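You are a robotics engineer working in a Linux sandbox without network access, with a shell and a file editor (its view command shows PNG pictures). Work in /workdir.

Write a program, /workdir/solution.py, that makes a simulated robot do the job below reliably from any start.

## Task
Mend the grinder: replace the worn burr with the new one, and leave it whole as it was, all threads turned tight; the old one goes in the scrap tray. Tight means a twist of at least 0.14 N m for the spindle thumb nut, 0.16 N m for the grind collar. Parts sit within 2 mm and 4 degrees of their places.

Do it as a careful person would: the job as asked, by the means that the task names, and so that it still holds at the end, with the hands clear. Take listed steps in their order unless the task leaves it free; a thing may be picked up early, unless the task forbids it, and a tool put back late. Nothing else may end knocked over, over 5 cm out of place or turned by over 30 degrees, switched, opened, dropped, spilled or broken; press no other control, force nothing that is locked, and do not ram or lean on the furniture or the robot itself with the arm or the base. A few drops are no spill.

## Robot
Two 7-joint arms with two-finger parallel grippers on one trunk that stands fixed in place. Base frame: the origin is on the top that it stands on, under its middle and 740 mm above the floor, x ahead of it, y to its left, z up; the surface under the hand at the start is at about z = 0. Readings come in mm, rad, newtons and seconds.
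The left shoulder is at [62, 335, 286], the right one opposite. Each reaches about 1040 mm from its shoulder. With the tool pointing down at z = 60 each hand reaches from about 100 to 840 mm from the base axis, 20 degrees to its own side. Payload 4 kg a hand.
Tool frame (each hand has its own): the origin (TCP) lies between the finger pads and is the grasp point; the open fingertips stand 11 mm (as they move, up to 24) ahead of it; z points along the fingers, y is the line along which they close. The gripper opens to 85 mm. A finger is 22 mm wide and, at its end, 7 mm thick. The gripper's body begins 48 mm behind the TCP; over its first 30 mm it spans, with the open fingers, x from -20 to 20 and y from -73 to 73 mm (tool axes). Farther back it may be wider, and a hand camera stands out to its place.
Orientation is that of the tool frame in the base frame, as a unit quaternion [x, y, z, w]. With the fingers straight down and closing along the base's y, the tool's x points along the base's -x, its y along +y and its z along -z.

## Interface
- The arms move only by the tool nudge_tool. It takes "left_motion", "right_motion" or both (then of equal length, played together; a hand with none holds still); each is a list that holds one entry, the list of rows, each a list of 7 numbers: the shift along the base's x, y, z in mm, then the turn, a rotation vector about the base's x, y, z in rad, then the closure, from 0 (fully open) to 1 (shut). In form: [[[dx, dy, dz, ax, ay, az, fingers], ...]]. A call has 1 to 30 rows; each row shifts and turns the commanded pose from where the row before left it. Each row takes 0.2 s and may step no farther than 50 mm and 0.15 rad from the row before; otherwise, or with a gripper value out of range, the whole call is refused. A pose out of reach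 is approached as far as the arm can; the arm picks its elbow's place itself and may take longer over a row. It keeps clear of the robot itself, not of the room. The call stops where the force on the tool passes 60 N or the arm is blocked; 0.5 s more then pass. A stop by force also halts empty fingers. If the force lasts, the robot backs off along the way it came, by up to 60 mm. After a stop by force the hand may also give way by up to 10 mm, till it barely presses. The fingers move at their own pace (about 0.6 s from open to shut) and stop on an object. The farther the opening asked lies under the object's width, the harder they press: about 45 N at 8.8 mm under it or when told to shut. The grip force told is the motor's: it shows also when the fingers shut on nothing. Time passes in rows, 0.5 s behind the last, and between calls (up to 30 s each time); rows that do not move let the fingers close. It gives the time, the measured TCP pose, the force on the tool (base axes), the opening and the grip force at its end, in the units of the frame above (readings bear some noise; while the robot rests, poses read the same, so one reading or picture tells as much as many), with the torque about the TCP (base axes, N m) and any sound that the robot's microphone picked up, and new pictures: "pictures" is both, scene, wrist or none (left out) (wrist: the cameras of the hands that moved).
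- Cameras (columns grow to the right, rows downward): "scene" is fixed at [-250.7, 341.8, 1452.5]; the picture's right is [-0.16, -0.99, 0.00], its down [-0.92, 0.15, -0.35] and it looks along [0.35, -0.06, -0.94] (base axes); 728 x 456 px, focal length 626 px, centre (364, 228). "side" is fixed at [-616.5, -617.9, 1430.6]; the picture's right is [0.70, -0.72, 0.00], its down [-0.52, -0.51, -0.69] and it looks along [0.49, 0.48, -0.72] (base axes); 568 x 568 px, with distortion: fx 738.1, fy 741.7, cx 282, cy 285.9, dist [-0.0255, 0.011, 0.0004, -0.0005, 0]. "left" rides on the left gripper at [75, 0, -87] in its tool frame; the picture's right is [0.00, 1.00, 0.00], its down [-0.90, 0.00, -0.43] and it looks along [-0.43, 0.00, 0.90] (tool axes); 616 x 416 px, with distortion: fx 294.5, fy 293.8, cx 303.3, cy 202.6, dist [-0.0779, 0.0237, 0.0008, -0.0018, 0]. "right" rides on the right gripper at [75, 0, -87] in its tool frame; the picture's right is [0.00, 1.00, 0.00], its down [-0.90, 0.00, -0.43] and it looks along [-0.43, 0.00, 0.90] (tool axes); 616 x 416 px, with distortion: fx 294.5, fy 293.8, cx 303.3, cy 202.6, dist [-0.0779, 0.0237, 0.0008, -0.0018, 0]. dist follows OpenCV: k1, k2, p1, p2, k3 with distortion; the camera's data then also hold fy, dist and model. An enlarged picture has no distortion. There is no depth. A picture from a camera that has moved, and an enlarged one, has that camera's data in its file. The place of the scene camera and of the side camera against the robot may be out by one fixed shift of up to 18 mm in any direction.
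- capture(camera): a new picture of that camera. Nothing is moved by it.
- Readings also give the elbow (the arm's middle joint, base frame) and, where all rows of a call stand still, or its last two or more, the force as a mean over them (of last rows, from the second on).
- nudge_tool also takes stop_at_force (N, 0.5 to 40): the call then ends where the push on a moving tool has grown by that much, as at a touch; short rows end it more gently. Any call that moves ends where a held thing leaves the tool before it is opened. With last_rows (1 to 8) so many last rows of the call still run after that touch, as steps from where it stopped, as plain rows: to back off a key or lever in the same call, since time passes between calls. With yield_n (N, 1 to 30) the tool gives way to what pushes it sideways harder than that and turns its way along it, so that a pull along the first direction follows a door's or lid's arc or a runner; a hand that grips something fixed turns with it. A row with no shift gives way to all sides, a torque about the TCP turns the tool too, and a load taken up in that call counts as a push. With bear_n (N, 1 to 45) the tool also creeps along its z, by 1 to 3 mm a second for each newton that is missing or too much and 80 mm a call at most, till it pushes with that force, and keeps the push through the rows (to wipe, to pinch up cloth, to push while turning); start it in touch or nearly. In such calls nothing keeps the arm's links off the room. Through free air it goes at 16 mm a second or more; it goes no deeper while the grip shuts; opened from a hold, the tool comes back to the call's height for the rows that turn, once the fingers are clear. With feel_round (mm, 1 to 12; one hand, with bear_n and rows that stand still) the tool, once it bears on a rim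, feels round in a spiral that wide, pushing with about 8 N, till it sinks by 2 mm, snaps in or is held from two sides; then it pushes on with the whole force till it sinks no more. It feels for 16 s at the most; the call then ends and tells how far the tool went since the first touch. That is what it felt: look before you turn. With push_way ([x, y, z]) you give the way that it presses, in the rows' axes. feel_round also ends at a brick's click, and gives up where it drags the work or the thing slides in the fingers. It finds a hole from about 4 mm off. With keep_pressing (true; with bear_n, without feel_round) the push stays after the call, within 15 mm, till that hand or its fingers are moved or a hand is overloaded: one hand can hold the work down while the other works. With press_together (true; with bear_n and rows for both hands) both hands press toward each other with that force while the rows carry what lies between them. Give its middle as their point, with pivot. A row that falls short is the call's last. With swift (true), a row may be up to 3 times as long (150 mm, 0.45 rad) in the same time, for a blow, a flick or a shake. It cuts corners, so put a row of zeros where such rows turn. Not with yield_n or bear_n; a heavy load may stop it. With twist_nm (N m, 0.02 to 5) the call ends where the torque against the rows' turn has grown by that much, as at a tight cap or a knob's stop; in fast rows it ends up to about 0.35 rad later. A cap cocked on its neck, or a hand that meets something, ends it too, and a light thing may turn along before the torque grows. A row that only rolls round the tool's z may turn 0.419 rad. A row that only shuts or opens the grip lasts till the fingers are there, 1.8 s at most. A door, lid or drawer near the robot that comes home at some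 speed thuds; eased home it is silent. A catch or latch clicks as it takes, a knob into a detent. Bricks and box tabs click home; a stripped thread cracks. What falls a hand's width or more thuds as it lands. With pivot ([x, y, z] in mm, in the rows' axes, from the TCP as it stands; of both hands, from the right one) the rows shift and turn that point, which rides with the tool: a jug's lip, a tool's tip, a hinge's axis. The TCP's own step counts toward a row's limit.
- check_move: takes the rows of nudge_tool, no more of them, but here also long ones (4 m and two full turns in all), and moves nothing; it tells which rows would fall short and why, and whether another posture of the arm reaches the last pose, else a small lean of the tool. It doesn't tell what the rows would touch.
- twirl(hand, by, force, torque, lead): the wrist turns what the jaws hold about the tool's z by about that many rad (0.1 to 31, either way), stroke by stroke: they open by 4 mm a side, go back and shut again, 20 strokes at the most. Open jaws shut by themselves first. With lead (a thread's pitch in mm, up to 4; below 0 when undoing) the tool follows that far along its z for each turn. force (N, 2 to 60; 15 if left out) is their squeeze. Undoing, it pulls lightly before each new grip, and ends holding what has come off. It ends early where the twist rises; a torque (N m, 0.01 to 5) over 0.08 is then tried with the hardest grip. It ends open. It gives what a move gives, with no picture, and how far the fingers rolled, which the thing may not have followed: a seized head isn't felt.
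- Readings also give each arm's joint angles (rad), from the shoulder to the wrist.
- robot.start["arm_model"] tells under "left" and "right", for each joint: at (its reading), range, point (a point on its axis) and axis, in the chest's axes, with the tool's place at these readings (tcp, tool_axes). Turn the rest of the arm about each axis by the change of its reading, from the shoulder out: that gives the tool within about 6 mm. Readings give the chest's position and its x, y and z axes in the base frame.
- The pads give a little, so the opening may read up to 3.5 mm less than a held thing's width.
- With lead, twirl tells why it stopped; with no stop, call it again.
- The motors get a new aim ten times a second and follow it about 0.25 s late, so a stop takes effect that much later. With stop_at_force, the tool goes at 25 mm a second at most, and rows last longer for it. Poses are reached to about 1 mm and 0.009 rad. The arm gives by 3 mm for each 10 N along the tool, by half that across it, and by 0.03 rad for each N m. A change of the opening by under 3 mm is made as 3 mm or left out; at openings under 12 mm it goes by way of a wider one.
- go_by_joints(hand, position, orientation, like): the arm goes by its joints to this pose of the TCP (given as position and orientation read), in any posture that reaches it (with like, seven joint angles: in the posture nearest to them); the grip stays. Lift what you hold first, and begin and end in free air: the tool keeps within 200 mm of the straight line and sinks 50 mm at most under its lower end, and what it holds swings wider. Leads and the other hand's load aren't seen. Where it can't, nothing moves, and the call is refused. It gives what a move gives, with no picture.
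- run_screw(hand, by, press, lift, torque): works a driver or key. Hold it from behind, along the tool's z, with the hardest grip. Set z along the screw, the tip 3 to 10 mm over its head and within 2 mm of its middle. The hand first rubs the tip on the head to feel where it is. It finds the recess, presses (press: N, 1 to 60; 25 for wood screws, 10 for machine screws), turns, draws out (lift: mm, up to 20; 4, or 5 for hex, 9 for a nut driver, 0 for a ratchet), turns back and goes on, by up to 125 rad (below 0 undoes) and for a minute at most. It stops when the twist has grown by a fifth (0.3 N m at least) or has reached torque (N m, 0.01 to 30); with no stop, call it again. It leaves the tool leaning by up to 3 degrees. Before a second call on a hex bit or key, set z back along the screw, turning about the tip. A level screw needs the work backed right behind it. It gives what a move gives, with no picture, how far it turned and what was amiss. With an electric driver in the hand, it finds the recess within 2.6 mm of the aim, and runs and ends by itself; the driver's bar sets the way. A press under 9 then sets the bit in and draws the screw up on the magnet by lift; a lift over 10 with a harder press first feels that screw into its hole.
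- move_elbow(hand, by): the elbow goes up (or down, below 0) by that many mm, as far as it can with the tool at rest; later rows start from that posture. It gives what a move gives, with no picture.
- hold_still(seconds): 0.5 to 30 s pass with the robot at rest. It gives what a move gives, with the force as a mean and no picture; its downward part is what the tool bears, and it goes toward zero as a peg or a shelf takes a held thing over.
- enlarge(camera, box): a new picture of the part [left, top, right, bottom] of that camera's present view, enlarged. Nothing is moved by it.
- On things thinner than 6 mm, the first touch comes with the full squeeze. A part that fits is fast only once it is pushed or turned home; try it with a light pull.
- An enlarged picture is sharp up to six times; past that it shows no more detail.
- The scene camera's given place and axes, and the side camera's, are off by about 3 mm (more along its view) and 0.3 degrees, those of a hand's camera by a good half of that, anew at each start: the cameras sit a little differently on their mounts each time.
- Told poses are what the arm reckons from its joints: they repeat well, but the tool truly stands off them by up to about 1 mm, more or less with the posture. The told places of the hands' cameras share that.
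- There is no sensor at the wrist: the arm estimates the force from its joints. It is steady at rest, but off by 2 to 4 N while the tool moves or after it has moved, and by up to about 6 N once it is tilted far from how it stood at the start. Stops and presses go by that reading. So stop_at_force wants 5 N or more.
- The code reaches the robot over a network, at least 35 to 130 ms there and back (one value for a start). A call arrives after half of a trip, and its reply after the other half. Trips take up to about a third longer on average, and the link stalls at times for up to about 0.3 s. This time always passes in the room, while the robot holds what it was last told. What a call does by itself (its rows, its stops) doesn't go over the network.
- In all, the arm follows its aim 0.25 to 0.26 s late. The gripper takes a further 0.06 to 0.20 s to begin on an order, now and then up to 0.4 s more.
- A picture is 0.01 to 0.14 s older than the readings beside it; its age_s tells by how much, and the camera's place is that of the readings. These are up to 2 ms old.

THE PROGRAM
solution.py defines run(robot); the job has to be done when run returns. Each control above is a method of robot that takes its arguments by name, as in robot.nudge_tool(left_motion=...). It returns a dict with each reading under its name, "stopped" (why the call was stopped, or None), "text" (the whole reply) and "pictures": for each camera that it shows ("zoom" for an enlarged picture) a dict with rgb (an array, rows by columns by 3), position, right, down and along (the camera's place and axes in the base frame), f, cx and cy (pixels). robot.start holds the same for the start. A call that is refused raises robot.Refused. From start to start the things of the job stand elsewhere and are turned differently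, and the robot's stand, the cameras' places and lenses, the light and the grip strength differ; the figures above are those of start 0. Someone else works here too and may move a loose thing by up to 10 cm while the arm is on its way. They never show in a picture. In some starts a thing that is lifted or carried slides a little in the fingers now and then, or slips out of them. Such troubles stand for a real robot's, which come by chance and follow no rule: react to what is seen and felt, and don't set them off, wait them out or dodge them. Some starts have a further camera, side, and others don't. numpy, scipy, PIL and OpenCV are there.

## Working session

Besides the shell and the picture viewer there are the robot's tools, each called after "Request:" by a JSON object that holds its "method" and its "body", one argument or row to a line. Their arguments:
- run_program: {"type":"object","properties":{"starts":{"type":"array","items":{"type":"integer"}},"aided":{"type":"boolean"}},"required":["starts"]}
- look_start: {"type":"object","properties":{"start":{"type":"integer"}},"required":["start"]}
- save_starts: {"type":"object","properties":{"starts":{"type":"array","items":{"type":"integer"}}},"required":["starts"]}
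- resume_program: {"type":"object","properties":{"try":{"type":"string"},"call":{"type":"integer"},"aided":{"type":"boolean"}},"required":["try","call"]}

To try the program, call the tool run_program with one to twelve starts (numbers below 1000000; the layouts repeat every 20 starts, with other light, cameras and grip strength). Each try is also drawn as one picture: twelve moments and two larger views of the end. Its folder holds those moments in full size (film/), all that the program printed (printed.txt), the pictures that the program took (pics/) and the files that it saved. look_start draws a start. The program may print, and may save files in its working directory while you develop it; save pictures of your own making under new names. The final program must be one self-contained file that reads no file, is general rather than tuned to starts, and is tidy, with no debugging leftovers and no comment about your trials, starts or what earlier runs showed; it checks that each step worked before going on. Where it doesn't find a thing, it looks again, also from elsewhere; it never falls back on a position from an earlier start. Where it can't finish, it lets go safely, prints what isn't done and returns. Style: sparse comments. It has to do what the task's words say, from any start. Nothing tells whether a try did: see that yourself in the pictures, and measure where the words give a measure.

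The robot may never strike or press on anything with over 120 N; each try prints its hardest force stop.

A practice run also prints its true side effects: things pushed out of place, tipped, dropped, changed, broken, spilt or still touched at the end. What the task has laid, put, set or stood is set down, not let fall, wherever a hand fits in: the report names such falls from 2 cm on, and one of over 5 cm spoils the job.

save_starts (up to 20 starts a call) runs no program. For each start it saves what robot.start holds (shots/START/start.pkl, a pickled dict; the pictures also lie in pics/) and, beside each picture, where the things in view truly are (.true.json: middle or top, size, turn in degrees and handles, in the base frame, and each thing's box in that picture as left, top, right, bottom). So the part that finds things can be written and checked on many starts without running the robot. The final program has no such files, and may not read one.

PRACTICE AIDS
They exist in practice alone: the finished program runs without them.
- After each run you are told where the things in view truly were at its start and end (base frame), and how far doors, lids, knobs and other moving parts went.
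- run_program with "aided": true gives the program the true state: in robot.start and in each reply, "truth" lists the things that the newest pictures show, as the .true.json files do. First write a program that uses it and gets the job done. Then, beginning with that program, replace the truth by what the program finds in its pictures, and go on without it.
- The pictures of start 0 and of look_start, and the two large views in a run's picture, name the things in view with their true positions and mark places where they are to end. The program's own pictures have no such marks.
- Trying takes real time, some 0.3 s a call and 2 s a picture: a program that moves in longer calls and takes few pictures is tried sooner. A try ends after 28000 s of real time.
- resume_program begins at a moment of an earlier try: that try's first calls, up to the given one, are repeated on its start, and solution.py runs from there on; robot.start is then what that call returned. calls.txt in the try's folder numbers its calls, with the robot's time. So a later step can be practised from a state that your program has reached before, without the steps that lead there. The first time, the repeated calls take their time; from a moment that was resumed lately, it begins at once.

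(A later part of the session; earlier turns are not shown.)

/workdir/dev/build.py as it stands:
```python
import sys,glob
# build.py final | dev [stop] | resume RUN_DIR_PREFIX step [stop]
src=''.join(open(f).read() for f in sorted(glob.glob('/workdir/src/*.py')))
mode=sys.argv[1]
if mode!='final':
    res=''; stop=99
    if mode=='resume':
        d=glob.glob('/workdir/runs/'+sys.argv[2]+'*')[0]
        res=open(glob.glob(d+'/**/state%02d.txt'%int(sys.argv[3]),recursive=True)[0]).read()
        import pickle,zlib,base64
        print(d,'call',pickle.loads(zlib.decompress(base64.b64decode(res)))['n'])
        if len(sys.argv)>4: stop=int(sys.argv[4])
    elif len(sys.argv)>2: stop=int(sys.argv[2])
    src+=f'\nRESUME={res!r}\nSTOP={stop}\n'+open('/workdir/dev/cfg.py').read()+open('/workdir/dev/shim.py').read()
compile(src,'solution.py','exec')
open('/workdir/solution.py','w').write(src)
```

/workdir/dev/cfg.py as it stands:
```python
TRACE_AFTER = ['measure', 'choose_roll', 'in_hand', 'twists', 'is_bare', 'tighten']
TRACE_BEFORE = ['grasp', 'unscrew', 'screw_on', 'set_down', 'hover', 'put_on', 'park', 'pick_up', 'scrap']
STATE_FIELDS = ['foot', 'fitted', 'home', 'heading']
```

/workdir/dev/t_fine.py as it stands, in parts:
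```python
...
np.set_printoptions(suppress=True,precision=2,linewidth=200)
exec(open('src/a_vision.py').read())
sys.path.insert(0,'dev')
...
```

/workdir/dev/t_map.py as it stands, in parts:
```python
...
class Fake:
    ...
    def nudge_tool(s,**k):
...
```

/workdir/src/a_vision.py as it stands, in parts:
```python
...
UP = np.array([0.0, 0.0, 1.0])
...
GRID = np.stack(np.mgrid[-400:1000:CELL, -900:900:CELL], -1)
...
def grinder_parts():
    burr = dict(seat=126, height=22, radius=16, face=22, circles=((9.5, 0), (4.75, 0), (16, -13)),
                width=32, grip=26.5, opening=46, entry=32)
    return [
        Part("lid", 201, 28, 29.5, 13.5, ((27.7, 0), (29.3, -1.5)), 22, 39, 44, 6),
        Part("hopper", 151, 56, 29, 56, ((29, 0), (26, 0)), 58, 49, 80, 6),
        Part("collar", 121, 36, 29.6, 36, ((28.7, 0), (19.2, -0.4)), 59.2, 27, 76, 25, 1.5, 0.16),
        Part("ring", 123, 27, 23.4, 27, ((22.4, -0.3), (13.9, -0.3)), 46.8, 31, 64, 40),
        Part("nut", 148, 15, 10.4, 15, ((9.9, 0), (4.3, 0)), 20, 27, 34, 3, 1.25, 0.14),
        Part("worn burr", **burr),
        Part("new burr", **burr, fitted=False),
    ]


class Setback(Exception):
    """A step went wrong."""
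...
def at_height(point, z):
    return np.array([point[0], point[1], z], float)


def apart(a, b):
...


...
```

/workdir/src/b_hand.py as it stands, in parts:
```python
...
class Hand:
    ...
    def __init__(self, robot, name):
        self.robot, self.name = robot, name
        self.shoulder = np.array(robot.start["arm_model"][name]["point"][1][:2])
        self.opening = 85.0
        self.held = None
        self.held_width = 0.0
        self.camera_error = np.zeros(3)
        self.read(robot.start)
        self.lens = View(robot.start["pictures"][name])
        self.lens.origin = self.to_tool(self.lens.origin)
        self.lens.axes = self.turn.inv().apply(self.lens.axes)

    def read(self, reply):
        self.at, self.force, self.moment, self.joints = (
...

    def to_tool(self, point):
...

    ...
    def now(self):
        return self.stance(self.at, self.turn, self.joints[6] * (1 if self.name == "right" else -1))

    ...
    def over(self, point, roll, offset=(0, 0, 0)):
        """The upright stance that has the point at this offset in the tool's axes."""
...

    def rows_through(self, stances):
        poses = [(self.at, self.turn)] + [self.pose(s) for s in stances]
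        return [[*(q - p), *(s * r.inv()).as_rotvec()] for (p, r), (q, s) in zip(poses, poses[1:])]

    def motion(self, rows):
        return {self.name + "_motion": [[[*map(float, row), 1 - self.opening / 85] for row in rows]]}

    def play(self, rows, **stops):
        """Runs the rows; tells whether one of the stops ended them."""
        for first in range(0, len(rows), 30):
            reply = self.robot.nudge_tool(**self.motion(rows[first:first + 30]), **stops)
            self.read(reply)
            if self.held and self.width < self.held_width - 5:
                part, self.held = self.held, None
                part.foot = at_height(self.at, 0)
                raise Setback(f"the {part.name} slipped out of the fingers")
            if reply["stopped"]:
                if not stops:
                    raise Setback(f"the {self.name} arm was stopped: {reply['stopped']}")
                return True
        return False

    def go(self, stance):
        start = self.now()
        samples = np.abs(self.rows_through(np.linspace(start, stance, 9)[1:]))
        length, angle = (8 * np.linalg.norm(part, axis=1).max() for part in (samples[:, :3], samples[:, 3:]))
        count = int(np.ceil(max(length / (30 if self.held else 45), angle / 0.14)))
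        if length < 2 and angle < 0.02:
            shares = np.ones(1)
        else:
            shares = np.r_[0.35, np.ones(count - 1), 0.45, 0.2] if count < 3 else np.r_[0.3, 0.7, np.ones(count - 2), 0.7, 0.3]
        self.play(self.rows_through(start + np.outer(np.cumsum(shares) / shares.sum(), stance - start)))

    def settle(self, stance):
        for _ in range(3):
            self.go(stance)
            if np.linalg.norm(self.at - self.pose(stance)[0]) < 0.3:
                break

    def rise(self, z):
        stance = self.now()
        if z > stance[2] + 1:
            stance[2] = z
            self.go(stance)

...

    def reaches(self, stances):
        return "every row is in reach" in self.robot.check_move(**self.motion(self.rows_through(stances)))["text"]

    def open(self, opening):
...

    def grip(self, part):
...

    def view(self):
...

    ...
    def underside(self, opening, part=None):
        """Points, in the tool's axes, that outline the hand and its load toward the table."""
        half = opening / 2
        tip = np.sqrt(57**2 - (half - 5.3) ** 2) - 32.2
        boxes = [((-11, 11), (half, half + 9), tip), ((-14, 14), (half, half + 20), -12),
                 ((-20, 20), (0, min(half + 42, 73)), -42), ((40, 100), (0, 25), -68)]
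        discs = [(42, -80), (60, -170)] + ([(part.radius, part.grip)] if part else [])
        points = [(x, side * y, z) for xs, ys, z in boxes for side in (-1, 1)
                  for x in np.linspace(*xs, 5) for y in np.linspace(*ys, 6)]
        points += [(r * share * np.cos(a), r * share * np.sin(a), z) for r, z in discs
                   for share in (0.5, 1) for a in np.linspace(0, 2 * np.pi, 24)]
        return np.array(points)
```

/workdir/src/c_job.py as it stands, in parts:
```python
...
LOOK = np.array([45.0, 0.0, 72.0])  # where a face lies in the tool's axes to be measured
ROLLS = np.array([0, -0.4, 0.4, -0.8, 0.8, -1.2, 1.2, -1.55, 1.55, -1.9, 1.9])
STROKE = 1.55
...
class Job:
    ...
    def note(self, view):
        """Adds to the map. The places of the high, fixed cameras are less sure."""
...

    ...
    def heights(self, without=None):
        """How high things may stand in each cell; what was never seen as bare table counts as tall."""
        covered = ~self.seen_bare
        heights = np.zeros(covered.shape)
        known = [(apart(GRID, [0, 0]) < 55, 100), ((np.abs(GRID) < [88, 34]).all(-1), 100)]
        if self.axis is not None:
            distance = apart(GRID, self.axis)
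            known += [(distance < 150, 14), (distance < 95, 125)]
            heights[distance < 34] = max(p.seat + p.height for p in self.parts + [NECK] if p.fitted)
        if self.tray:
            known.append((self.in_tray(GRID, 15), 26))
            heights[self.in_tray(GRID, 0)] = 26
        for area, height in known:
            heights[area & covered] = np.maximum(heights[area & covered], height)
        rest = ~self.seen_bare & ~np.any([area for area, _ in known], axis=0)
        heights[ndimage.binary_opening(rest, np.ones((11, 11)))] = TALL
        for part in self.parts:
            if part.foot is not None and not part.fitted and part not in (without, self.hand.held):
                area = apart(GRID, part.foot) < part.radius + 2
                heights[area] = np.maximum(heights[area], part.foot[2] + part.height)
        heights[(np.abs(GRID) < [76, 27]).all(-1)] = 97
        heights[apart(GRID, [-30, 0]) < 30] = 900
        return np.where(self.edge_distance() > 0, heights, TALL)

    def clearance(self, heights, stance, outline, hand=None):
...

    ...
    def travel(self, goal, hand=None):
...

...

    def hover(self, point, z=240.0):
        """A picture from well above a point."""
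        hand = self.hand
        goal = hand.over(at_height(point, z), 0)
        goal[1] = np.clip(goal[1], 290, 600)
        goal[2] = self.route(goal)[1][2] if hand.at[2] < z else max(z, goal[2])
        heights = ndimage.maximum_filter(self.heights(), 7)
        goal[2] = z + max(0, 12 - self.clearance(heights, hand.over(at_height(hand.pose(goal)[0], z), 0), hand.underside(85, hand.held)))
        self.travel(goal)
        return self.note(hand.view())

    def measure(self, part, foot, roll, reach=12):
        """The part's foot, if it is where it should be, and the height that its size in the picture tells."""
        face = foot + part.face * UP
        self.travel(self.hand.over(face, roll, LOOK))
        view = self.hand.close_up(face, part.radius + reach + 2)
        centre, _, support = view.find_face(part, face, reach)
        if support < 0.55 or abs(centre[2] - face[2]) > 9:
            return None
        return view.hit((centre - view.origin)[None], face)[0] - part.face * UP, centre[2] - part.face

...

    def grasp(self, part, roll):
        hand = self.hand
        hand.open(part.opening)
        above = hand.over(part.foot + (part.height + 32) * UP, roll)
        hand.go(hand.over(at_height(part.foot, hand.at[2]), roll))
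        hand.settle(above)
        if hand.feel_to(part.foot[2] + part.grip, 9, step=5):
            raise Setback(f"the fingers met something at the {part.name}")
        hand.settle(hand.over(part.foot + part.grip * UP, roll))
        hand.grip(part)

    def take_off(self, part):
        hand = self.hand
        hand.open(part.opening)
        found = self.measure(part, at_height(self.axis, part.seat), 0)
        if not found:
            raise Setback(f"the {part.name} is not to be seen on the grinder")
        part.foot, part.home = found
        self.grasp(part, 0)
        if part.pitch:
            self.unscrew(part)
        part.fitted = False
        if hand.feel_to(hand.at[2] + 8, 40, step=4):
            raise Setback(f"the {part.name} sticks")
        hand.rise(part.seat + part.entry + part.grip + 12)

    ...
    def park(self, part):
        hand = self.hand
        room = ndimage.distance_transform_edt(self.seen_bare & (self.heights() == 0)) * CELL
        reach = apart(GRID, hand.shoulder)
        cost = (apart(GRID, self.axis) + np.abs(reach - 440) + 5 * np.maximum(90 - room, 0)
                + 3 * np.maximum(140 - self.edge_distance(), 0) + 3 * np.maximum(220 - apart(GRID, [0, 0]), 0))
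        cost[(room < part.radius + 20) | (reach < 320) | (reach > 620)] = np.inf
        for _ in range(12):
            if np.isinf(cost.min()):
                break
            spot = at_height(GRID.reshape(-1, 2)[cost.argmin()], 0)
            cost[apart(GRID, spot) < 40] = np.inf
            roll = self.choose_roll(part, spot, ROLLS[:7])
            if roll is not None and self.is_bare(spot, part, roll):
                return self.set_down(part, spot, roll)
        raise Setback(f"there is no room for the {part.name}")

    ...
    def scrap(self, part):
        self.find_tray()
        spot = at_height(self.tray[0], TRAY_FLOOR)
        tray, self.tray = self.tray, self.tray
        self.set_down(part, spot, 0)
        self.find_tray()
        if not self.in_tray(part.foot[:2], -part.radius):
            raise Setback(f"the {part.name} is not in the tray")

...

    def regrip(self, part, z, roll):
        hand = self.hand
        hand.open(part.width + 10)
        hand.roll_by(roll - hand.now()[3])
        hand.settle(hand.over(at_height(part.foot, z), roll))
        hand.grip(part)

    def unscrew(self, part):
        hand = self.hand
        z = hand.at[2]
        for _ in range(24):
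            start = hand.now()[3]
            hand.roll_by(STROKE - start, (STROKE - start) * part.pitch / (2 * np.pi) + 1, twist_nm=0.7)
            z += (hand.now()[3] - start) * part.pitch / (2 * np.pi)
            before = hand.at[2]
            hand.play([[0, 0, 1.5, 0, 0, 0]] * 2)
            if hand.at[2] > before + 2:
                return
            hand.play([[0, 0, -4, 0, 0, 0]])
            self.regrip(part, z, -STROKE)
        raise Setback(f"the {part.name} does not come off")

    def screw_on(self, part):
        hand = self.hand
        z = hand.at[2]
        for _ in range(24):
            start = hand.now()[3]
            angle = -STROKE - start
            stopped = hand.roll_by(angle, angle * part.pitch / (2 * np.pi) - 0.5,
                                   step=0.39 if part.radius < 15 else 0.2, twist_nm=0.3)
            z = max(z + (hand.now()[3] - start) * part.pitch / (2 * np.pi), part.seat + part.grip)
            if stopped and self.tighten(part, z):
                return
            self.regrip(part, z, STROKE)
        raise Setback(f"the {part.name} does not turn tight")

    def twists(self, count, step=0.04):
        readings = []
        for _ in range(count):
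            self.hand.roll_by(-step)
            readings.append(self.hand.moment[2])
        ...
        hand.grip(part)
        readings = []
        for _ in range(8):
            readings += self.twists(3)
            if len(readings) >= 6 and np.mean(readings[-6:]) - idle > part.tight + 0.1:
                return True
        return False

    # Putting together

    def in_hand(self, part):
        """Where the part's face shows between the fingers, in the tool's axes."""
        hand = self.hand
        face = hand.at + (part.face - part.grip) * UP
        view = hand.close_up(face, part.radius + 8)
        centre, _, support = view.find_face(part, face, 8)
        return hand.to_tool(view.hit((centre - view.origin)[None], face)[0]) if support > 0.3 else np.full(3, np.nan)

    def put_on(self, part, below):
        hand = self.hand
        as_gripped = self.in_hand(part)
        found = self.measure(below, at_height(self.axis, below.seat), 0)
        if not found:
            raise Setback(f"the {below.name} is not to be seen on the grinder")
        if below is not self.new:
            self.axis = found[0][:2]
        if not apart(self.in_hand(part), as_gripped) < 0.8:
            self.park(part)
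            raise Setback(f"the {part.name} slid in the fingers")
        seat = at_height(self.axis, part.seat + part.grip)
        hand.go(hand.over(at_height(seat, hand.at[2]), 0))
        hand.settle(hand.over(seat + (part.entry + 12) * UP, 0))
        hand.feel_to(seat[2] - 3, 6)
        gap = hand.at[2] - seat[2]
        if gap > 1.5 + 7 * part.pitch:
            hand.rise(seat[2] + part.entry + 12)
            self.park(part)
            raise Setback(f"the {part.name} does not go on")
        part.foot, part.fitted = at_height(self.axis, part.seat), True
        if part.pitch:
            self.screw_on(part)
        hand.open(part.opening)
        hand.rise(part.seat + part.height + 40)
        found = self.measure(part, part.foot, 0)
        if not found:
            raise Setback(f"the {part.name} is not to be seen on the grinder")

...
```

View /workdir/v/m.png

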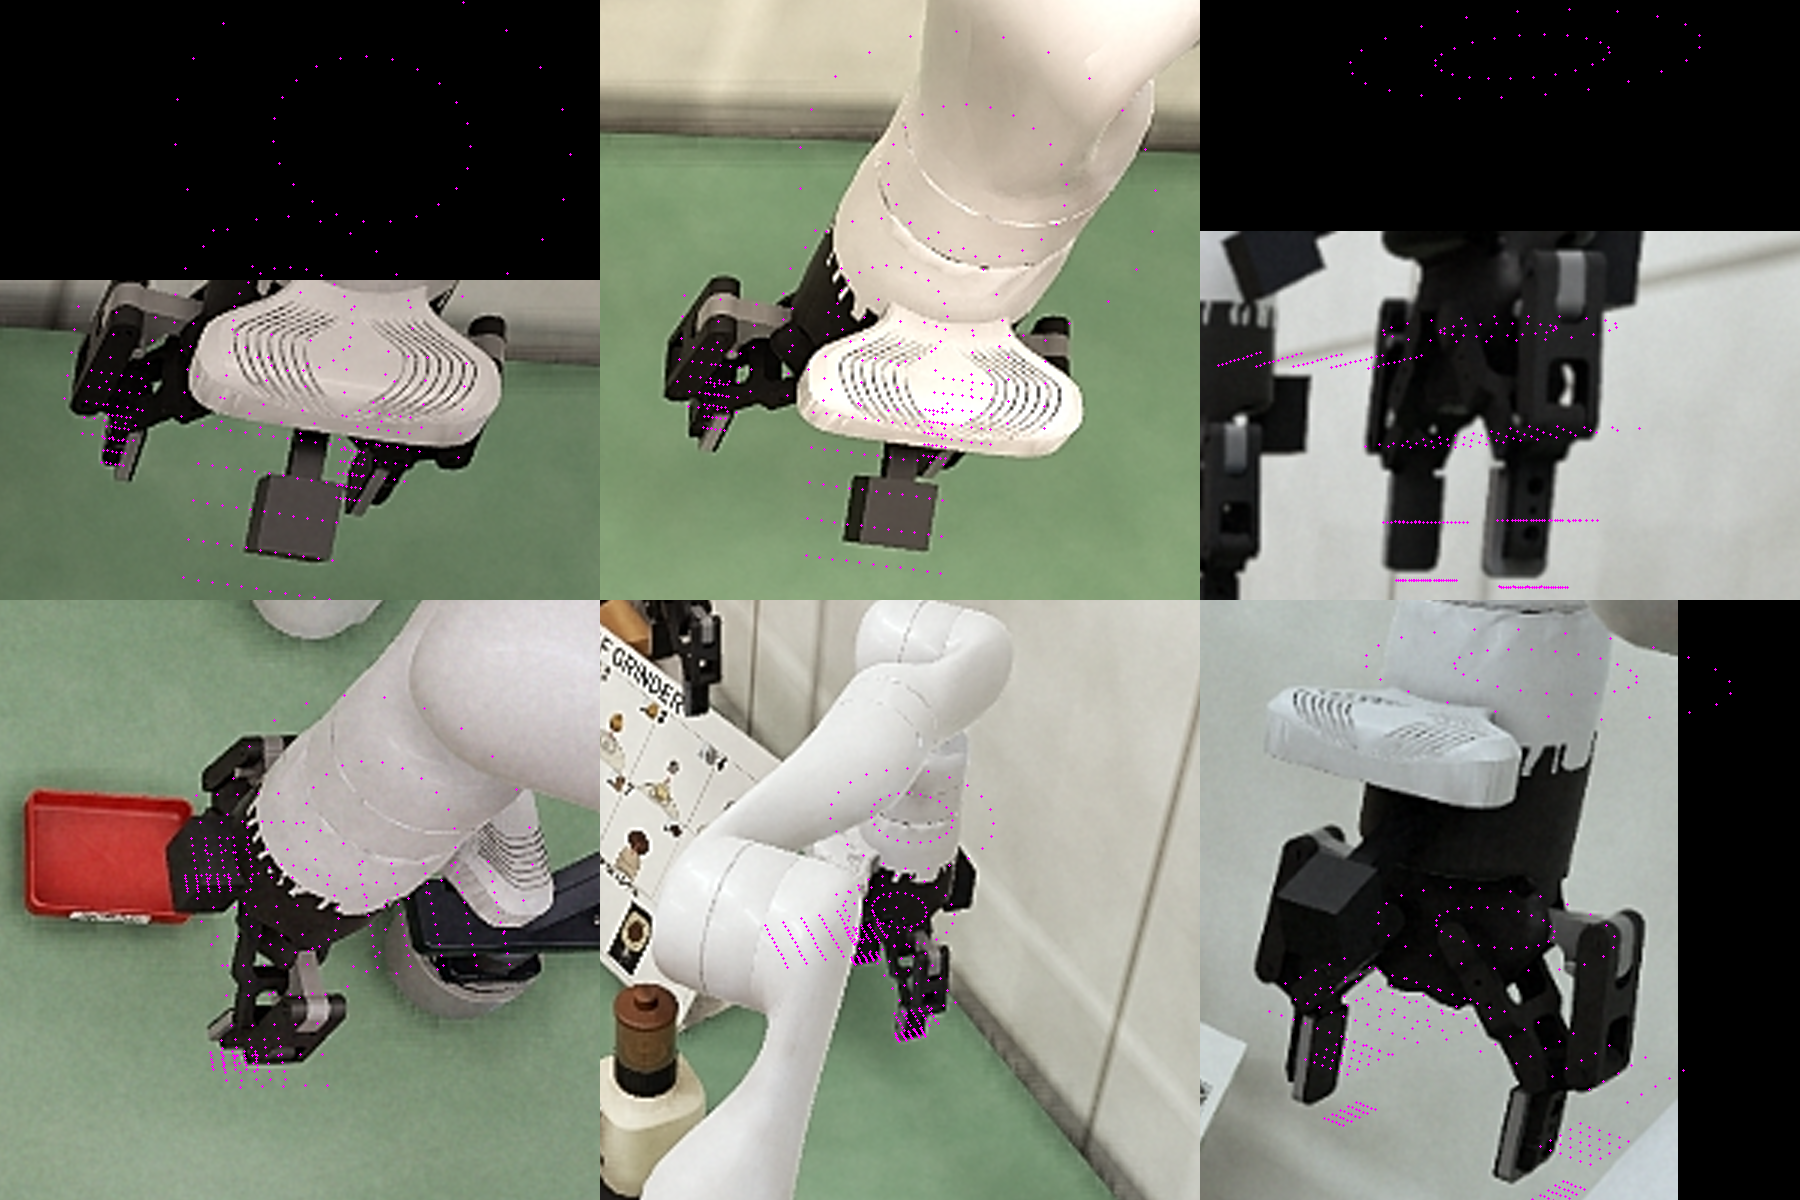

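```bash
cd /workdir; python3 - <<'E'
import re
s=open('src/b_hand.py').read()
s=s.replace('''        self.read(robot.start)
''','''        self.read(robot.start)
        self.aim, self.aim_turn = self.at, self.turn
''')
s=s.replace("return self.stance(self.at, self.turn, self.joints[6]","return self.stance(self.aim, self.aim_turn, self.joints[6]")
s=s.replace("poses = [(self.at, self.turn)] +","poses = [(self.aim, self.aim_turn)] +")
a=s.index('    def motion('); b=s.index('    def reaches(')
s=s[:a]+'''    def motion(self, rows):
        return {self.name + "_motion": [[[*map(float, row), 1 - self.opening / 85] for row in rows]]}

    def play(self, rows, **stops):
        """Runs the rows; tells whether one of the stops ended them."""
        for first in range(0, len(rows), 30):
            batch = np.array(rows[first:first + 30], float)
            reply = self.robot.nudge_tool(**self.motion(batch), **stops)
            self.read(reply)
            if reply["stopped"]:
                self.aim = at_height(self.aim, self.at[2]) if "stop_at_force" in stops else self.at
                self.aim_turn = self.aim_turn if "stop_at_force" in stops else self.turn
            else:
                for row in batch:
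                    self.aim, self.aim_turn = self.aim + row[:3], Rotation.from_rotvec(row[3:]) * self.aim_turn
            if self.held and self.width < self.held_width - 5:
                part, self.held = self.held, None
                part.foot, part.fitted = at_height(self.at, 0), False
                raise Setback(f"the {part.name} slipped out of the fingers")
            if reply["stopped"]:
                if not stops:
                    raise Setback(f"the {self.name} arm was stopped: {reply['stopped']}")
                return True
        return False

    def go(self, stance):
        """Moves through free air, easing in and out."""
        start = self.now()
        steps = np.array(self.rows_through(np.linspace(start, stance, 9)[1:]))
        length, angle = (8 * np.linalg.norm(half, axis=1).max() for half in (steps[:, :3], steps[:, 3:]))
        count = max(length / (30 if self.held else 45), angle / 0.14)
        if count < 0.003:
            return
        shares = np.ones(1) if count < 0.4 else np.r_[0.4, np.ones(int(count)), 0.6]
        self.play(self.rows_through(start + np.outer(np.cumsum(shares) / shares.sum(), stance - start)))
        if np.linalg.norm(self.at - self.aim) > 4:
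            raise Setback(f"the {self.name} arm falls short")
        # Each move ends a little off its aim by chance; only the lasting part of that is taken over.
        self.aim = self.aim + 0.15 * (self.at - self.aim)
        self.aim_turn = Rotation.from_rotvec(0.15 * (self.turn * self.aim_turn.inv()).as_rotvec()) * self.aim_turn

    def rise(self, z):
        stance = self.now()
        if z > stance[2] + 1:
            stance[2] = z
            self.go(stance)

    def feel_to(self, z, force, step=3.0):
        """Moves straight up or down to a height; tells whether it met something."""
        count = max(1, int(np.ceil(abs(z - self.aim[2]) / step)))
        return self.play([[0, 0, (z - self.aim[2]) / count, 0, 0, 0]] * count, stop_at_force=force)

    def rolling(self, angle, shift=0.0, step=0.39):
        count = max(1, int(np.ceil(abs(angle) / step)))
        return [[0, 0, shift / count, 0, 0, angle / count]] * count

'''+s[b:]
s=s.replace('''((-20, 20), (0, min(half + 42, 73)), -42), ((40, 100), (0, 25), -68)]
        discs = [(42, -80), (60, -170)]''','''((-20, 20), (0, min(half + 42, 73)), -42), ((40, 95), (0, 16), -70), ((30, 85), (0, 48), -135)]
        discs = [(38, -78), (48, -140)]''')
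open('src/b_hand.py','w').write(s)

s=open('src/c_job.py').read()
s=s.replace("ROLLS = np.array([0, -0.4, 0.4, -0.8, 0.8, -1.2, 1.2, -1.55, 1.55, -1.9, 1.9])","ROLLS = np.array(sorted(np.arange(-8, 9) * 0.32, key=abs))")
s=s.replace('''            known += [(distance < 150, 14), (distance < 95, 125)]
''','''            known += [(distance < 150, 14), ((distance < 95) & ndimage.binary_erosion(covered, iterations=2), 123)]
            heights[distance < 60] = 123
''')
a=s.index('    def grasp('); b=s.index('    def take_off(')
s=s[:a]+'''    def grasp(self, part, roll):
        hand = self.hand
        hand.open(part.opening)
        hand.go(hand.over(at_height(part.foot, hand.aim[2]), roll))
        hand.go(hand.over(part.foot + (part.height + 30) * UP, roll))
        if hand.feel_to(part.foot[2] + part.grip, 9, step=5):
            raise Setback(f"the fingers met something at the {part.name}")
        hand.grip(part)

'''+s[b:]
a=s.index('    def regrip('); b=s.index('    # Putting together')
s=s[:a]+'''    def regrip(self, part, z, roll):
        hand = self.hand
        hand.open(part.width + 10)
        rows = hand.rolling(roll - hand.now()[3])
        hand.play(rows + [[*(at_height(part.foot, z) - hand.aim), 0, 0, 0]])
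        hand.grip(part)

    def unscrew(self, part):
        hand = self.hand
        z = hand.aim[2]
        for _ in range(24):
            start, before = hand.now()[3], hand.at[2]
            angle, lead = STROKE - start, part.pitch / (2 * np.pi)
            pull = [[0, 0, 1.5, 0, 0, 0]] * 2
            if hand.play(hand.rolling(angle, angle * lead + 1) + pull, twist_nm=0.7):
                hand.play(pull)
            risen = (hand.now()[3] - start) * lead
            if hand.at[2] > before + risen + 2:
                return
            z += risen
            hand.play([[0, 0, hand.at[2] - hand.aim[2], 0, 0, 0]])
            self.regrip(part, z, -STROKE)
        raise Setback(f"the {part.name} does not come off")

    def screw_on(self, part):
        hand = self.hand
        z = hand.at[2]
        for _ in range(24):
            start = hand.now()[3]
            angle, lead = -STROKE - start, part.pitch / (2 * np.pi)
            stopped = hand.play(hand.rolling(angle, angle * lead - 0.5, 0.39 if part.radius < 15 else 0.2), twist_nm=0.3)
            z = max(z + (hand.now()[3] - start) * lead, part.seat + part.grip)
            if stopped and self.tighten(part, z):
                return
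            self.regrip(part, z, STROKE)
        raise Setback(f"the {part.name} does not turn tight")

    def twists(self, count, step=0.04):
        readings = []
        for _ in range(count):
            self.hand.play(self.hand.rolling(-step))
            readings.append(self.hand.moment[2])
        return readings

    def tighten(self, part, z):
        hand = self.hand
        hand.open(part.width + 10)
        hand.play(hand.rolling(0.6 - hand.now()[3]) + [[*(at_height(part.foot, z) - hand.aim), 0, 0, 0]])
        idle = np.mean(self.twists(8))
        hand.grip(part)
        readings = []
        for _ in range(8):
            readings += self.twists(3)
            if len(readings) >= 6 and np.mean(readings[-6:]) - idle > part.tight + 0.1:
                return True
        return False

'''+s[b:]
s=s.replace('''        hand.go(hand.over(at_height(seat, hand.at[2]), 0))
        hand.settle(hand.over(seat + (part.entry + 12) * UP, 0))
''','''        hand.go(hand.over(at_height(seat, hand.aim[2]), 0, offset))
        hand.go(hand.over(seat + (part.entry + 10) * UP, 0, offset))
''')
s=s.replace('''        as_gripped = self.in_hand(part)
''','''        offset = hand.to_tool(part.foot) * [1, 0, 0]
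        as_gripped = self.in_hand(part)
''')
s=s.replace("        tray, self.tray = self.tray, self.tray\n","")
a=s.index('    def hover('); b=s.index('    def measure(')
s=s[:a]+'''    def hover(self, point, z=240.0):
        """A picture from well above a point."""
        hand = self.hand
        goal = hand.over(at_height(point, z), 0)
        goal[1] = np.clip(goal[1], 290, 600)
        heights = ndimage.maximum_filter(self.heights(), 7)
        goal[2] += max(0, 12 - self.clearance(heights, goal, hand.underside(85, hand.held)))
        self.travel(goal)
        return self.note(hand.view())

'''+s[b:]
s=s.replace("ROLLS[:7]","ROLLS[:9]")
open('src/c_job.py','w').write(s)
s=open('src/a_vision.py').read()
s=s.replace("((28.7, 0), (19.2, -0.4))","((29.2, -0.3), (18.9, -0.5))").replace("((22.4, -0.3), (13.9, -0.3))","((22.9, -0.5), (13.9, -0.3))").replace("((9.9, 0), (4.3, 0))","((10.05, 0), (4.3, 0))")
open('src/a_vision.py','w').write(s)
E
sed -i 's/s.st\[h+._joint angles.\]=q/s.st[h+"_joint angles"]=q/' dev/t_map.py
python3 dev/t_map.py | sed 's/np.float64//g'; python3 dev/build.py dev
```

```text
0 right [148.   643.14 500.  ] [(0.0), (0.0), (0.0), (0.0), (0.0)] burr roll None 1.9
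1 right [ 87.94 650.2  500.  ] [(0.0), (0.0), (0.0), (0.0), (0.0)] burr roll 0.0 2.0
2 right [235.1  604.17 500.  ] [(0.0), (-0.32), (-0.32), (0.0), (0.0)] burr roll None 1.8
3 right [ 79.04 653.2  500.  ] [(-0.64), (0.0), (0.0), (0.0), (-0.32)] burr roll None 2.0
4 right [327.31 514.99 500.  ] [(0.0), (0.0), (0.0), (0.0), (-0.64)] burr roll None 1.8
5 right [149.4  642.14 500.  ] [(-0.32), (0.0), (0.0), (0.32), (0.0)] burr roll 0.0 2.0
6 right [181.05 630.05 500.  ] [(0.0), (-0.64), (0.0), (0.0), (0.0)] burr roll 0.0 2.0
7 right [306.75 541.15 500.  ] [(0.0), (0.0), (0.0), (0.0), (0.0)] burr roll None 1.8
8 right [307.95 540.45 500.  ] [(0.0), (0.0), (0.0), (-0.64), (0.0)] burr roll None 1.9
9 right [150.7  636.54 500.  ] [(0.32), (0.0), (-0.32), (0.0), (0.0)] burr roll None 2.3
10 right [ 87.34 651.8  500.  ] [(-0.32), (0.0), (0.0), (0.0), (0.0)] burr roll 0.32 2.0
11 right [357.74 209.79 500.  ] [(0.0), (0.0), (-0.32), (0.0), (0.0)] burr roll 0.0 1.9
12 right [373.22 398.97 500.  ] [(0.0), (0.0), (0.0), (-0.96), (0.32)] burr roll 0.0 1.9
13 right [181.25 629.15 500.  ] [(0.0), (-0.64), (0.0), (0.0), (-0.32)] burr roll 0.0 1.9
14 right [236.1  603.57 500.  ] [(0.0), (0.0), (0.0), (0.0), (0.0)] burr roll 0.0 2.2
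15 right [236.2  603.47 500.  ] [(0.0), (0.0), (0.0), (0.0), (0.0)] burr roll -0.96 2.1
16 right [283.95 564.85 500.  ] [(0.0), (0.0), (0.0), (0.0), (0.0)] burr roll 0.0 2.0
17 right [263.12 584.06 500.  ] [(0.0), (0.64), (0.0), (0.0), (0.0)] burr roll 0.0 1.9
18 right [307.35 540.85 500.  ] [(0.0), (0.64), (0.0), (0.0), (-0.96)] burr roll 0.0 2.0
19 right [235.1  604.17 500.  ] [(0.0), (-0.64), (0.0), (0.0), (0.32)] burr roll -0.32 2.0
```

```bash
cd /workdir; python3 - <<'E'
s=open('src/c_job.py').read()
s=s.replace('''        for area, height in known:
''','''        known += [(apart(GRID, p.foot) < p.radius + 25, 0) for p in self.parts if p.foot is not None and not p.fitted]
        for area, height in known:
''')
open('src/c_job.py','w').write(s)
E
python3 dev/t_map.py | sed 's/np.float64//g' | grep None; python3 dev/build.py dev
```

```text
0 right [148.   643.14 500.  ] [(0.0), (0.0), (0.0), (0.0), (0.0)] burr roll None 2.0
2 right [235.1  604.17 500.  ] [(0.0), (-0.32), (-0.32), (0.0), (0.0)] burr roll None 2.0
4 right [327.31 514.99 500.  ] [(0.0), (0.0), (0.0), (0.0), (-0.64)] burr roll None 2.0
7 right [306.75 541.15 500.  ] [(0.0), (0.0), (0.0), (0.0), (0.0)] burr roll None 2.0
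8 right [307.95 540.45 500.  ] [(0.0), (0.0), (0.0), (-0.64), (0.0)] burr roll None 1.9
9 right [150.7  636.54 500.  ] [(0.32), (0.0), (-0.32), (0.0), (0.0)] burr roll None 2.4
```

Request:
{"method": "run_program", "body": {
  "starts": [40,41,42,43,44,45,46,47,48,49,51,52],
  "aided": true
}}

```text
start 40: the program ran to its end; ended at 156 s after 109 calls; force stops 0; side effects: none; picture: runs/018_start40/film.png
truly, at the start (base frame, mm): new burr middle [86.0, -58.0, 11.0], turned 42.0 degrees; amber bean hopper middle [212.0, 174.0, 179.0], turned -78.0 degrees; timber hopper lid middle [212.0, 174.0, 215.0], turned -78.0 degrees; grind collar middle [212.0, 174.0, 139.0], turned -78.0 degrees; decaf scrap top [268.0, 15.0, 4.0], turned 2.0 degrees; grinder leaflet middle [352.0, 534.0, 133.0], turned -91.0 degrees; scrap tray middle [268.0, 15.0, 13.0], turned 2.0 degrees; decaf grinder body middle [190.0, 170.0, 79.0], turned -78.0 degrees
truly, at the end (base frame, mm): new burr middle [86.0, -58.0, 11.0], turned 42.0 degrees; outer burr ring middle [212.0, 174.0, 137.0], turned -78.0 degrees; amber bean hopper middle [417.0, -67.0, 28.0], turned -114.0 degrees; timber hopper lid middle [380.0, 137.0, 14.0], turned -95.0 degrees; spindle thumb nut middle [212.0, 174.0, 155.0], turned -78.0 degrees; grind collar middle [-1.0, 217.0, 18.0], turned -34.0 degrees; worn burr middle [212.0, 174.0, 137.0], turned -78.0 degrees; decaf scrap top [268.0, 15.0, 4.0], turned 2.0 degrees; decaf grinder body middle [190.0, 170.0, 79.0], turned -78.0 degrees; scrap tray middle [268.0, 15.0, 13.0], turned 2.0 degrees
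 along as t"]
        TRUTH collar [-1.0, 217.0, 18.0] 0 -34.0
    #103 t149.2 r n1 d[0. 0. 0.] a0.00 o76  -> [0.0, 216.4, 26.8] w 76.9 g 0.0 F [1.3, 2.6, -0.4] Mz -0.02 q7 -0.026 
    #104 t150.4 r n3 d[ 0.   0.  49.2] a-0.00 o76  -> [0.3, 216.1, 76.2] w 76.9 g 0.0 F [0.1, 2.1, -1.7] Mz -0.1 q7 0.014 
STEP 4 take off the ring call 104 t 150.4 cpu 4.9
    #105 t151.4 r n1 d[0. 0. 0.] a0.00 o64  -> [0.2, 216.0, 76.2] w 64.8 g 0.1 F [0.0, 2.0, -1.8] Mz -0.1 q7 0.014 
    #106 t153.1 r n5 d[ -0.   0. 146.] a0.00 o64  -> [-0.4, 215.6, 222.1] w 64.8 g 0.0 F [0.1, 0.8, -1.6] Mz -0.2 q7 0.134 
    #107 t153.9 r n9 d[198.4 -85.   -0. ] a-1.04 o64  -> [3.5, 215.8, 222.8] w 64.8 g 0.0 F [0.3, 0.5, -1.8] Mz 0.01 q7 0.133 
Setback: the right arm falls short
    #108 t154.9 r n1 d[0. 0. 0.] a0.00 o79  -> [3.3, 215.8, 221.9] w 78.7 g 0.0 F [0.5, 0.2, -1.6] Mz -0.09 q7 0.133 
    #109 t155.9 r n3 d[-0.  -0.  49.9] a0.00 o79  -> [3.0, 215.3, 234.9] w 78.7 g 0.1 F [0.1, 0.8, -1.4] Mz 0.01 q7 0.143 
Traceback (most recent call last):
  File "solution.py", line 808, in attempt
    step(*arguments)
    ~~~~^^^^^^^^^^^^
  File "solution.py", line 789, in remove
    self.take_off(part)
    ~~~~~~~~~~~~~^^^^^^
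  File "solution.py", line 600, in take_off
    found = self.measure(part, at_height(self.axis, part.seat), 0)
  File "solution.py", line 879, in g
    r = f(self, *a, **k)
  File "solution.py", line 520, in measure
    self.travel(self.hand.over(face, roll, LOOK))
    ~~~~~~~~~~~^^^^^^^^^^^^^^^^^^^^^^^^^^^^^^^^^^
  File "solution.py", line 491, in travel
    hand.go(stance)
    ~~~~~~~^^^^^^^^
  File "solution.py", line 341, in go
    raise Setback(f"the {self.name} arm falls short")
<run_path>.Setback: the right arm falls short

During handling of the above exception, another exception occurred:

Traceback (most recent call last):
  File "solution.py", line 919, in run
    job.mend(first)
    ~~~~~~~~^^^^^^^
  File "solution.py", line 819, in mend
    while steps and self.attempt(*steps[0][1:]):
                    ~~~~~~~~~~~~^^^^^^^^^^^^^^^
  File "solution.py", line 914, in wrapped
    r = attempt(*a)
  File "solution.py", line 814, in attempt
    self.hand.rise(self.hand.at[2] + 50)
    ~~~~~~~~~~~~~~^^^^^^^^^^^^^^^^^^^^^^
  File "solution.py", line 350, in rise
    self.go(stance)
    ~~~~~~~^^^^^^^^
  File "solution.py", line 341, in go
    raise Setback(f"the {self.name} arm falls short")
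<run_path>.Setback: the right arm falls short

END call 109 t 155.9 cpu 5.1

start 41: the program ran to its end; ended at 182 s after 129 calls; force stops 0; side effects: none; picture: runs/018_start41/film.png
truly, at the start (base frame, mm): new burr middle [150.0, 27.0, 11.0], turned 151.0 degrees; amber bean hopper middle [234.0, 204.0, 179.0], turned -83.0 degrees; timber hopper lid middle [234.0, 204.0, 215.0], turned -83.0 degrees; grind collar middle [234.0, 204.0, 139.0], turned -83.0 degrees; decaf scrap top [278.0, -83.0, 4.0], turned -83.0 degrees; decaf grinder body middle [212.0, 201.0, 79.0], turned -83.0 degrees; grinder leaflet middle [343.0, 594.0, 133.0], turned -71.0 degrees
truly, at the end (base frame, mm): new burr middle [150.0, 27.0, 11.0], turned 151.0 degrees; outer burr ring middle [25.0, 199.0, 14.0], turned -25.0 degrees; amber bean hopper middle [369.0, 96.0, 28.0], turned -101.0 degrees; timber hopper lid middle [253.0, 64.0, 14.0], turned -109.0 degrees; spindle thumb nut middle [234.0, 204.0, 155.0], turned -83.0 degrees; grind collar middle [413.0, -20.0, 18.0], turned -128.0 degrees; worn burr middle [234.0, 204.0, 137.0], turned -83.0 degrees; decaf scrap top [278.0, -83.0, 4.0], turned -83.0 degrees; decaf grinder body middle [212.0, 201.0, 79.0], turned -83.0 degrees
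 t"]
        TRUTH ring [25.0, 199.0, 14.0] 0 -25.0
    #123 t175.1 r n1 d[0. 0. 0.] a0.00 o64  -> [24.8, 199.1, 31.3] w 64.0 g 0.1 F [-0.8, 0.1, 0.0] Mz -0.08 q7 -0.075 
    #124 t176.1 r n2 d[ 0.   0.  35.9] a0.00 o64  -> [25.0, 198.5, 67.5] w 64.0 g 0.0 F [-0.3, 0.5, 0.6] Mz -0.03 q7 -0.044 
STEP 5 take off the nut call 124 t 176.1 cpu 6.2
    #125 t177.3 r n1 d[0. 0. 0.] a0.00 o34  -> [24.8, 198.9, 67.0] w 34.0 g 0.0 F [-0.2, 0.3, 1.0] Mz -0.04 q7 -0.042 
    #126 t179.0 r n5 d[ -0.    0.  167.9] a0.00 o34  -> [24.4, 198.1, 235.3] w 34.0 g 0.0 F [0.9, 1.3, -0.1] Mz 0.01 q7 0.099 
    #127 t180.0 r n9 d[195.6 -38.3  -0. ] a-1.02 o34  -> [44.2, 198.7, 235.0] w 34.0 g 0.1 F [-0.1, 1.2, 1.4] Mz -0.03 q7 0.047 
Setback: the right arm falls short
    #128 t180.9 r n1 d[0. 0. 0.] a0.00 o48  -> [44.3, 198.4, 234.8] w 48.1 g 0.0 F [0.0, 1.2, 1.4] Mz -0.03 q7 0.047 
    #129 t182.1 r n3 d[ 0.   0.  49.8] a0.00 o48  -> [44.7, 198.4, 285.0] w 48.1 g 0.1 F [0.5, 0.7, -0.6] Mz 0.12 q7 0.098 
Traceback (most recent call last):
  File "solution.py", line 808, in attempt
    step(*arguments)
    ~~~~^^^^^^^^^^^^
  File "solution.py", line 789, in remove
    self.take_off(part)
    ~~~~~~~~~~~~~^^^^^^
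  File "solution.py", line 600, in take_off
    found = self.measure(part, at_height(self.axis, part.seat), 0)
  File "solution.py", line 879, in g
    r = f(self, *a, **k)
  File "solution.py", line 520, in measure
    self.travel(self.hand.over(face, roll, LOOK))
    ~~~~~~~~~~~^^^^^^^^^^^^^^^^^^^^^^^^^^^^^^^^^^
  File "solution.py", line 491, in travel
    hand.go(stance)
    ~~~~~~~^^^^^^^^
  File "solution.py", line 341, in go
    raise Setback(f"the {self.name} arm falls short")
<run_path>.Setback: the right arm falls short

During handling of the above exception, another exception occurred:

Traceback (most recent call last):
  File "solution.py", line 919, in run
    job.mend(first)
    ~~~~~~~~^^^^^^^
  File "solution.py", line 819, in mend
    while steps and self.attempt(*steps[0][1:]):
                    ~~~~~~~~~~~~^^^^^^^^^^^^^^^
  File "solution.py", line 914, in wrapped
    r = attempt(*a)
  File "solution.py", line 814, in attempt
    self.hand.rise(self.hand.at[2] + 50)
    ~~~~~~~~~~~~~~^^^^^^^^^^^^^^^^^^^^^^
  File "solution.py", line 350, in rise
    self.go(stance)
    ~~~~~~~^^^^^^^^
  File "solution.py", line 341, in go
    raise Setback(f"the {self.name} arm falls short")
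<run_path>.Setback: the right arm falls short

END call 129 t 182.1 cpu 6.4

start 42: the program ran to its end; ended at 578 s after 404 calls; force stops 0; side effects: none; picture: runs/018_start42/film.png
truly, at the start (base frame, mm): new burr middle [400.0, 22.0, 11.0], turned 121.0 degrees; amber bean hopper middle [328.0, 124.0, 179.0], turned -85.0 degrees; timber hopper lid middle [328.0, 124.0, 215.0], turned -85.0 degrees; grind collar middle [328.0, 124.0, 139.0], turned -85.0 degrees; decaf scrap top [218.0, -102.0, 4.0], turned -65.0 degrees; decaf grinder body middle [306.0, 122.0, 79.0], turned -85.0 degrees; scrap tray middle [218.0, -102.0, 13.0], turned -65.0 degrees
truly, at the end (base frame, mm): new burr middle [328.0, 125.0, 137.0], turned 98.0 degrees; outer burr ring middle [319.0, 233.0, 14.0], turned -72.0 degrees; amber bean hopper middle [316.0, -7.0, 28.0], turned -112.0 degrees; timber hopper lid middle [424.0, -84.0, 14.0], turned -110.0 degrees; spindle thumb nut middle [328.0, 125.0, 156.0], turned -116.0 degrees; grind collar middle [128.0, 181.0, 18.0], turned -76.0 degrees; worn burr middle [217.0, -101.0, 15.0], turned -85.0 degrees; decaf scrap top [218.0, -102.0, 4.0], turned -65.0 degrees; decaf grinder body middle [306.0, 123.0, 79.0], turned -85.0 degrees; grinder leaflet middle [548.0, 340.0, 133.0], turned -77.0 degrees; scrap tray middle [218.0, -102.0, 13.0], turned -65.0 degrees
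0.05 q7 0.019 
    #393 check every row is in reach
  < choose_roll (ring [243.7 252.5   0. ] [ 0.    0.   -0.32  0.32 -0.64  0.64 -0.96  0.96 -1.28  1.28 -1.6   1.6  - = 0.00
    #394 t566.5 r n4 d[-97.6  84.8   0. ] a0.22 o64  -> [229.8, 209.6, 290.0] w 64.3 g 0.1 F [2.3, -0.5, 0.9] Mz 0.03 q7 -0.014 
    #395 t568.2 r n6 d[   0.1   -0.  -191. ] a-0.00 o64  -> [230.2, 209.2, 98.9] w 64.3 g 0.1 F [0.7, -2.4, 1.0] Mz 0.01 q7 -0.014 
    #396 t568.2 enlarge {'camera': 'right', 'box': [174, 38, 430, 211]}
  < find_face (ring [243.7 252.5  27. ] 22) = ([243.7 252.5  27. ] [0. 0. 1.] 0.00)
  < measure (ring [243.7 252.5   0. ] 0.00) = None
  > hover ([243.7 252.5   0. ])
    #397 t570.2 r n5 d[  0.   0. 141.] a0.00 o64  -> [230.3, 209.1, 240.9] w 64.3 g 0.1 F [1.7, -2.4, -0.8] Mz -0.19 q7 -0.012 
    #398 t571.2 r n2 d[ 9.  29.  -0.1] a0.00 o64  -> [239.3, 238.0, 239.7] w 64.3 g 0.0 F [2.1, -2.1, 0.4] Mz 0.0 q7 -0.01 
    #399 t571.2 capture {'camera': 'right'}
  < hover ([243.7 252.5   0. ]) = view
  < choose_roll (ring [318.9  233.86   0.  ] [ 0.    0.   -0.32  0.32 -0.64  0.64 -0.96  0.96 -1.28  1.28 -1.6   1.6 = None
  < choose_roll (ring [311.44 240.07   0.  ] [ 0.    0.   -0.32  0.32 -0.64  0.64 -0.96  0.96 -1.28  1.28 -1.6   1.6 = None
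  < choose_roll (ring [116.3  174.81   0.  ] [ 0.    0.   -0.32  0.32 -0.64  0.64 -0.96  0.96 -1.28  1.28 -1.6   1.6 = None
  > hover ([328.   124.84])
    #400 t574.3 r n5 d[  88.7 -113.5    0. ] a-0.22 o64  -> [327.8, 125.8, 240.3] w 64.3 g 0.0 F [0.2, -1.4, 0.0] Mz 0.02 q7 0.024 
    #401 t574.3 capture {'camera': 'right'}
  < hover ([328.   124.84]) = view
  < choose_roll (ring [318.56 232.47   0.  ] [ 0.    0.   -0.32  0.32 -0.64  0.64 -0.96  0.96 -1.28  1.28 -1.6   1.6 = None
  < choose_roll (ring [326.74 228.06   0.  ] [ 0.    0.   -0.32  0.32 -0.64  0.64 -0.96  0.96 -1.28  1.28 -1.6   1.6 = None
  < choose_roll (ring [302.19  72.61   0.  ] [ 0.    0.   -0.32  0.32 -0.64  0.64 -0.96  0.96 -1.28  1.28 -1.6   1.6 = None
Setback: the ring is not to be found
    #402 t575.9 r n1 d[0. 0. 0.] a0.00 o78  -> [327.8, 125.7, 240.2] w 78.4 g 0.0 F [0.4, -1.6, 0.3] Mz 0.03 q7 0.024 
    #403 t577.0 r n3 d[-0.   0.  50.2] a0.00 o78  -> [327.7, 125.4, 290.6] w 78.4 g 0.0 F [2.2, -1.2, -0.5] Mz -0.07 q7 0.021 
    #404 t578.2 r n3 d[ 0.   0.  59.7] a0.00 o78  -> [327.6, 125.7, 349.9] w 78.4 g 0.0 F [0.5, -0.6, -1.8] Mz 0.0 q7 0.019 
Not done: fit the ring, fit the collar, fit the hopper, fit the lid
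END call 404 t 578.2 cpu 19.1

start 43: the program ran to its end; ended at 329 s after 216 calls; force stops 0; side effects: none; picture: runs/018_start43/film.png
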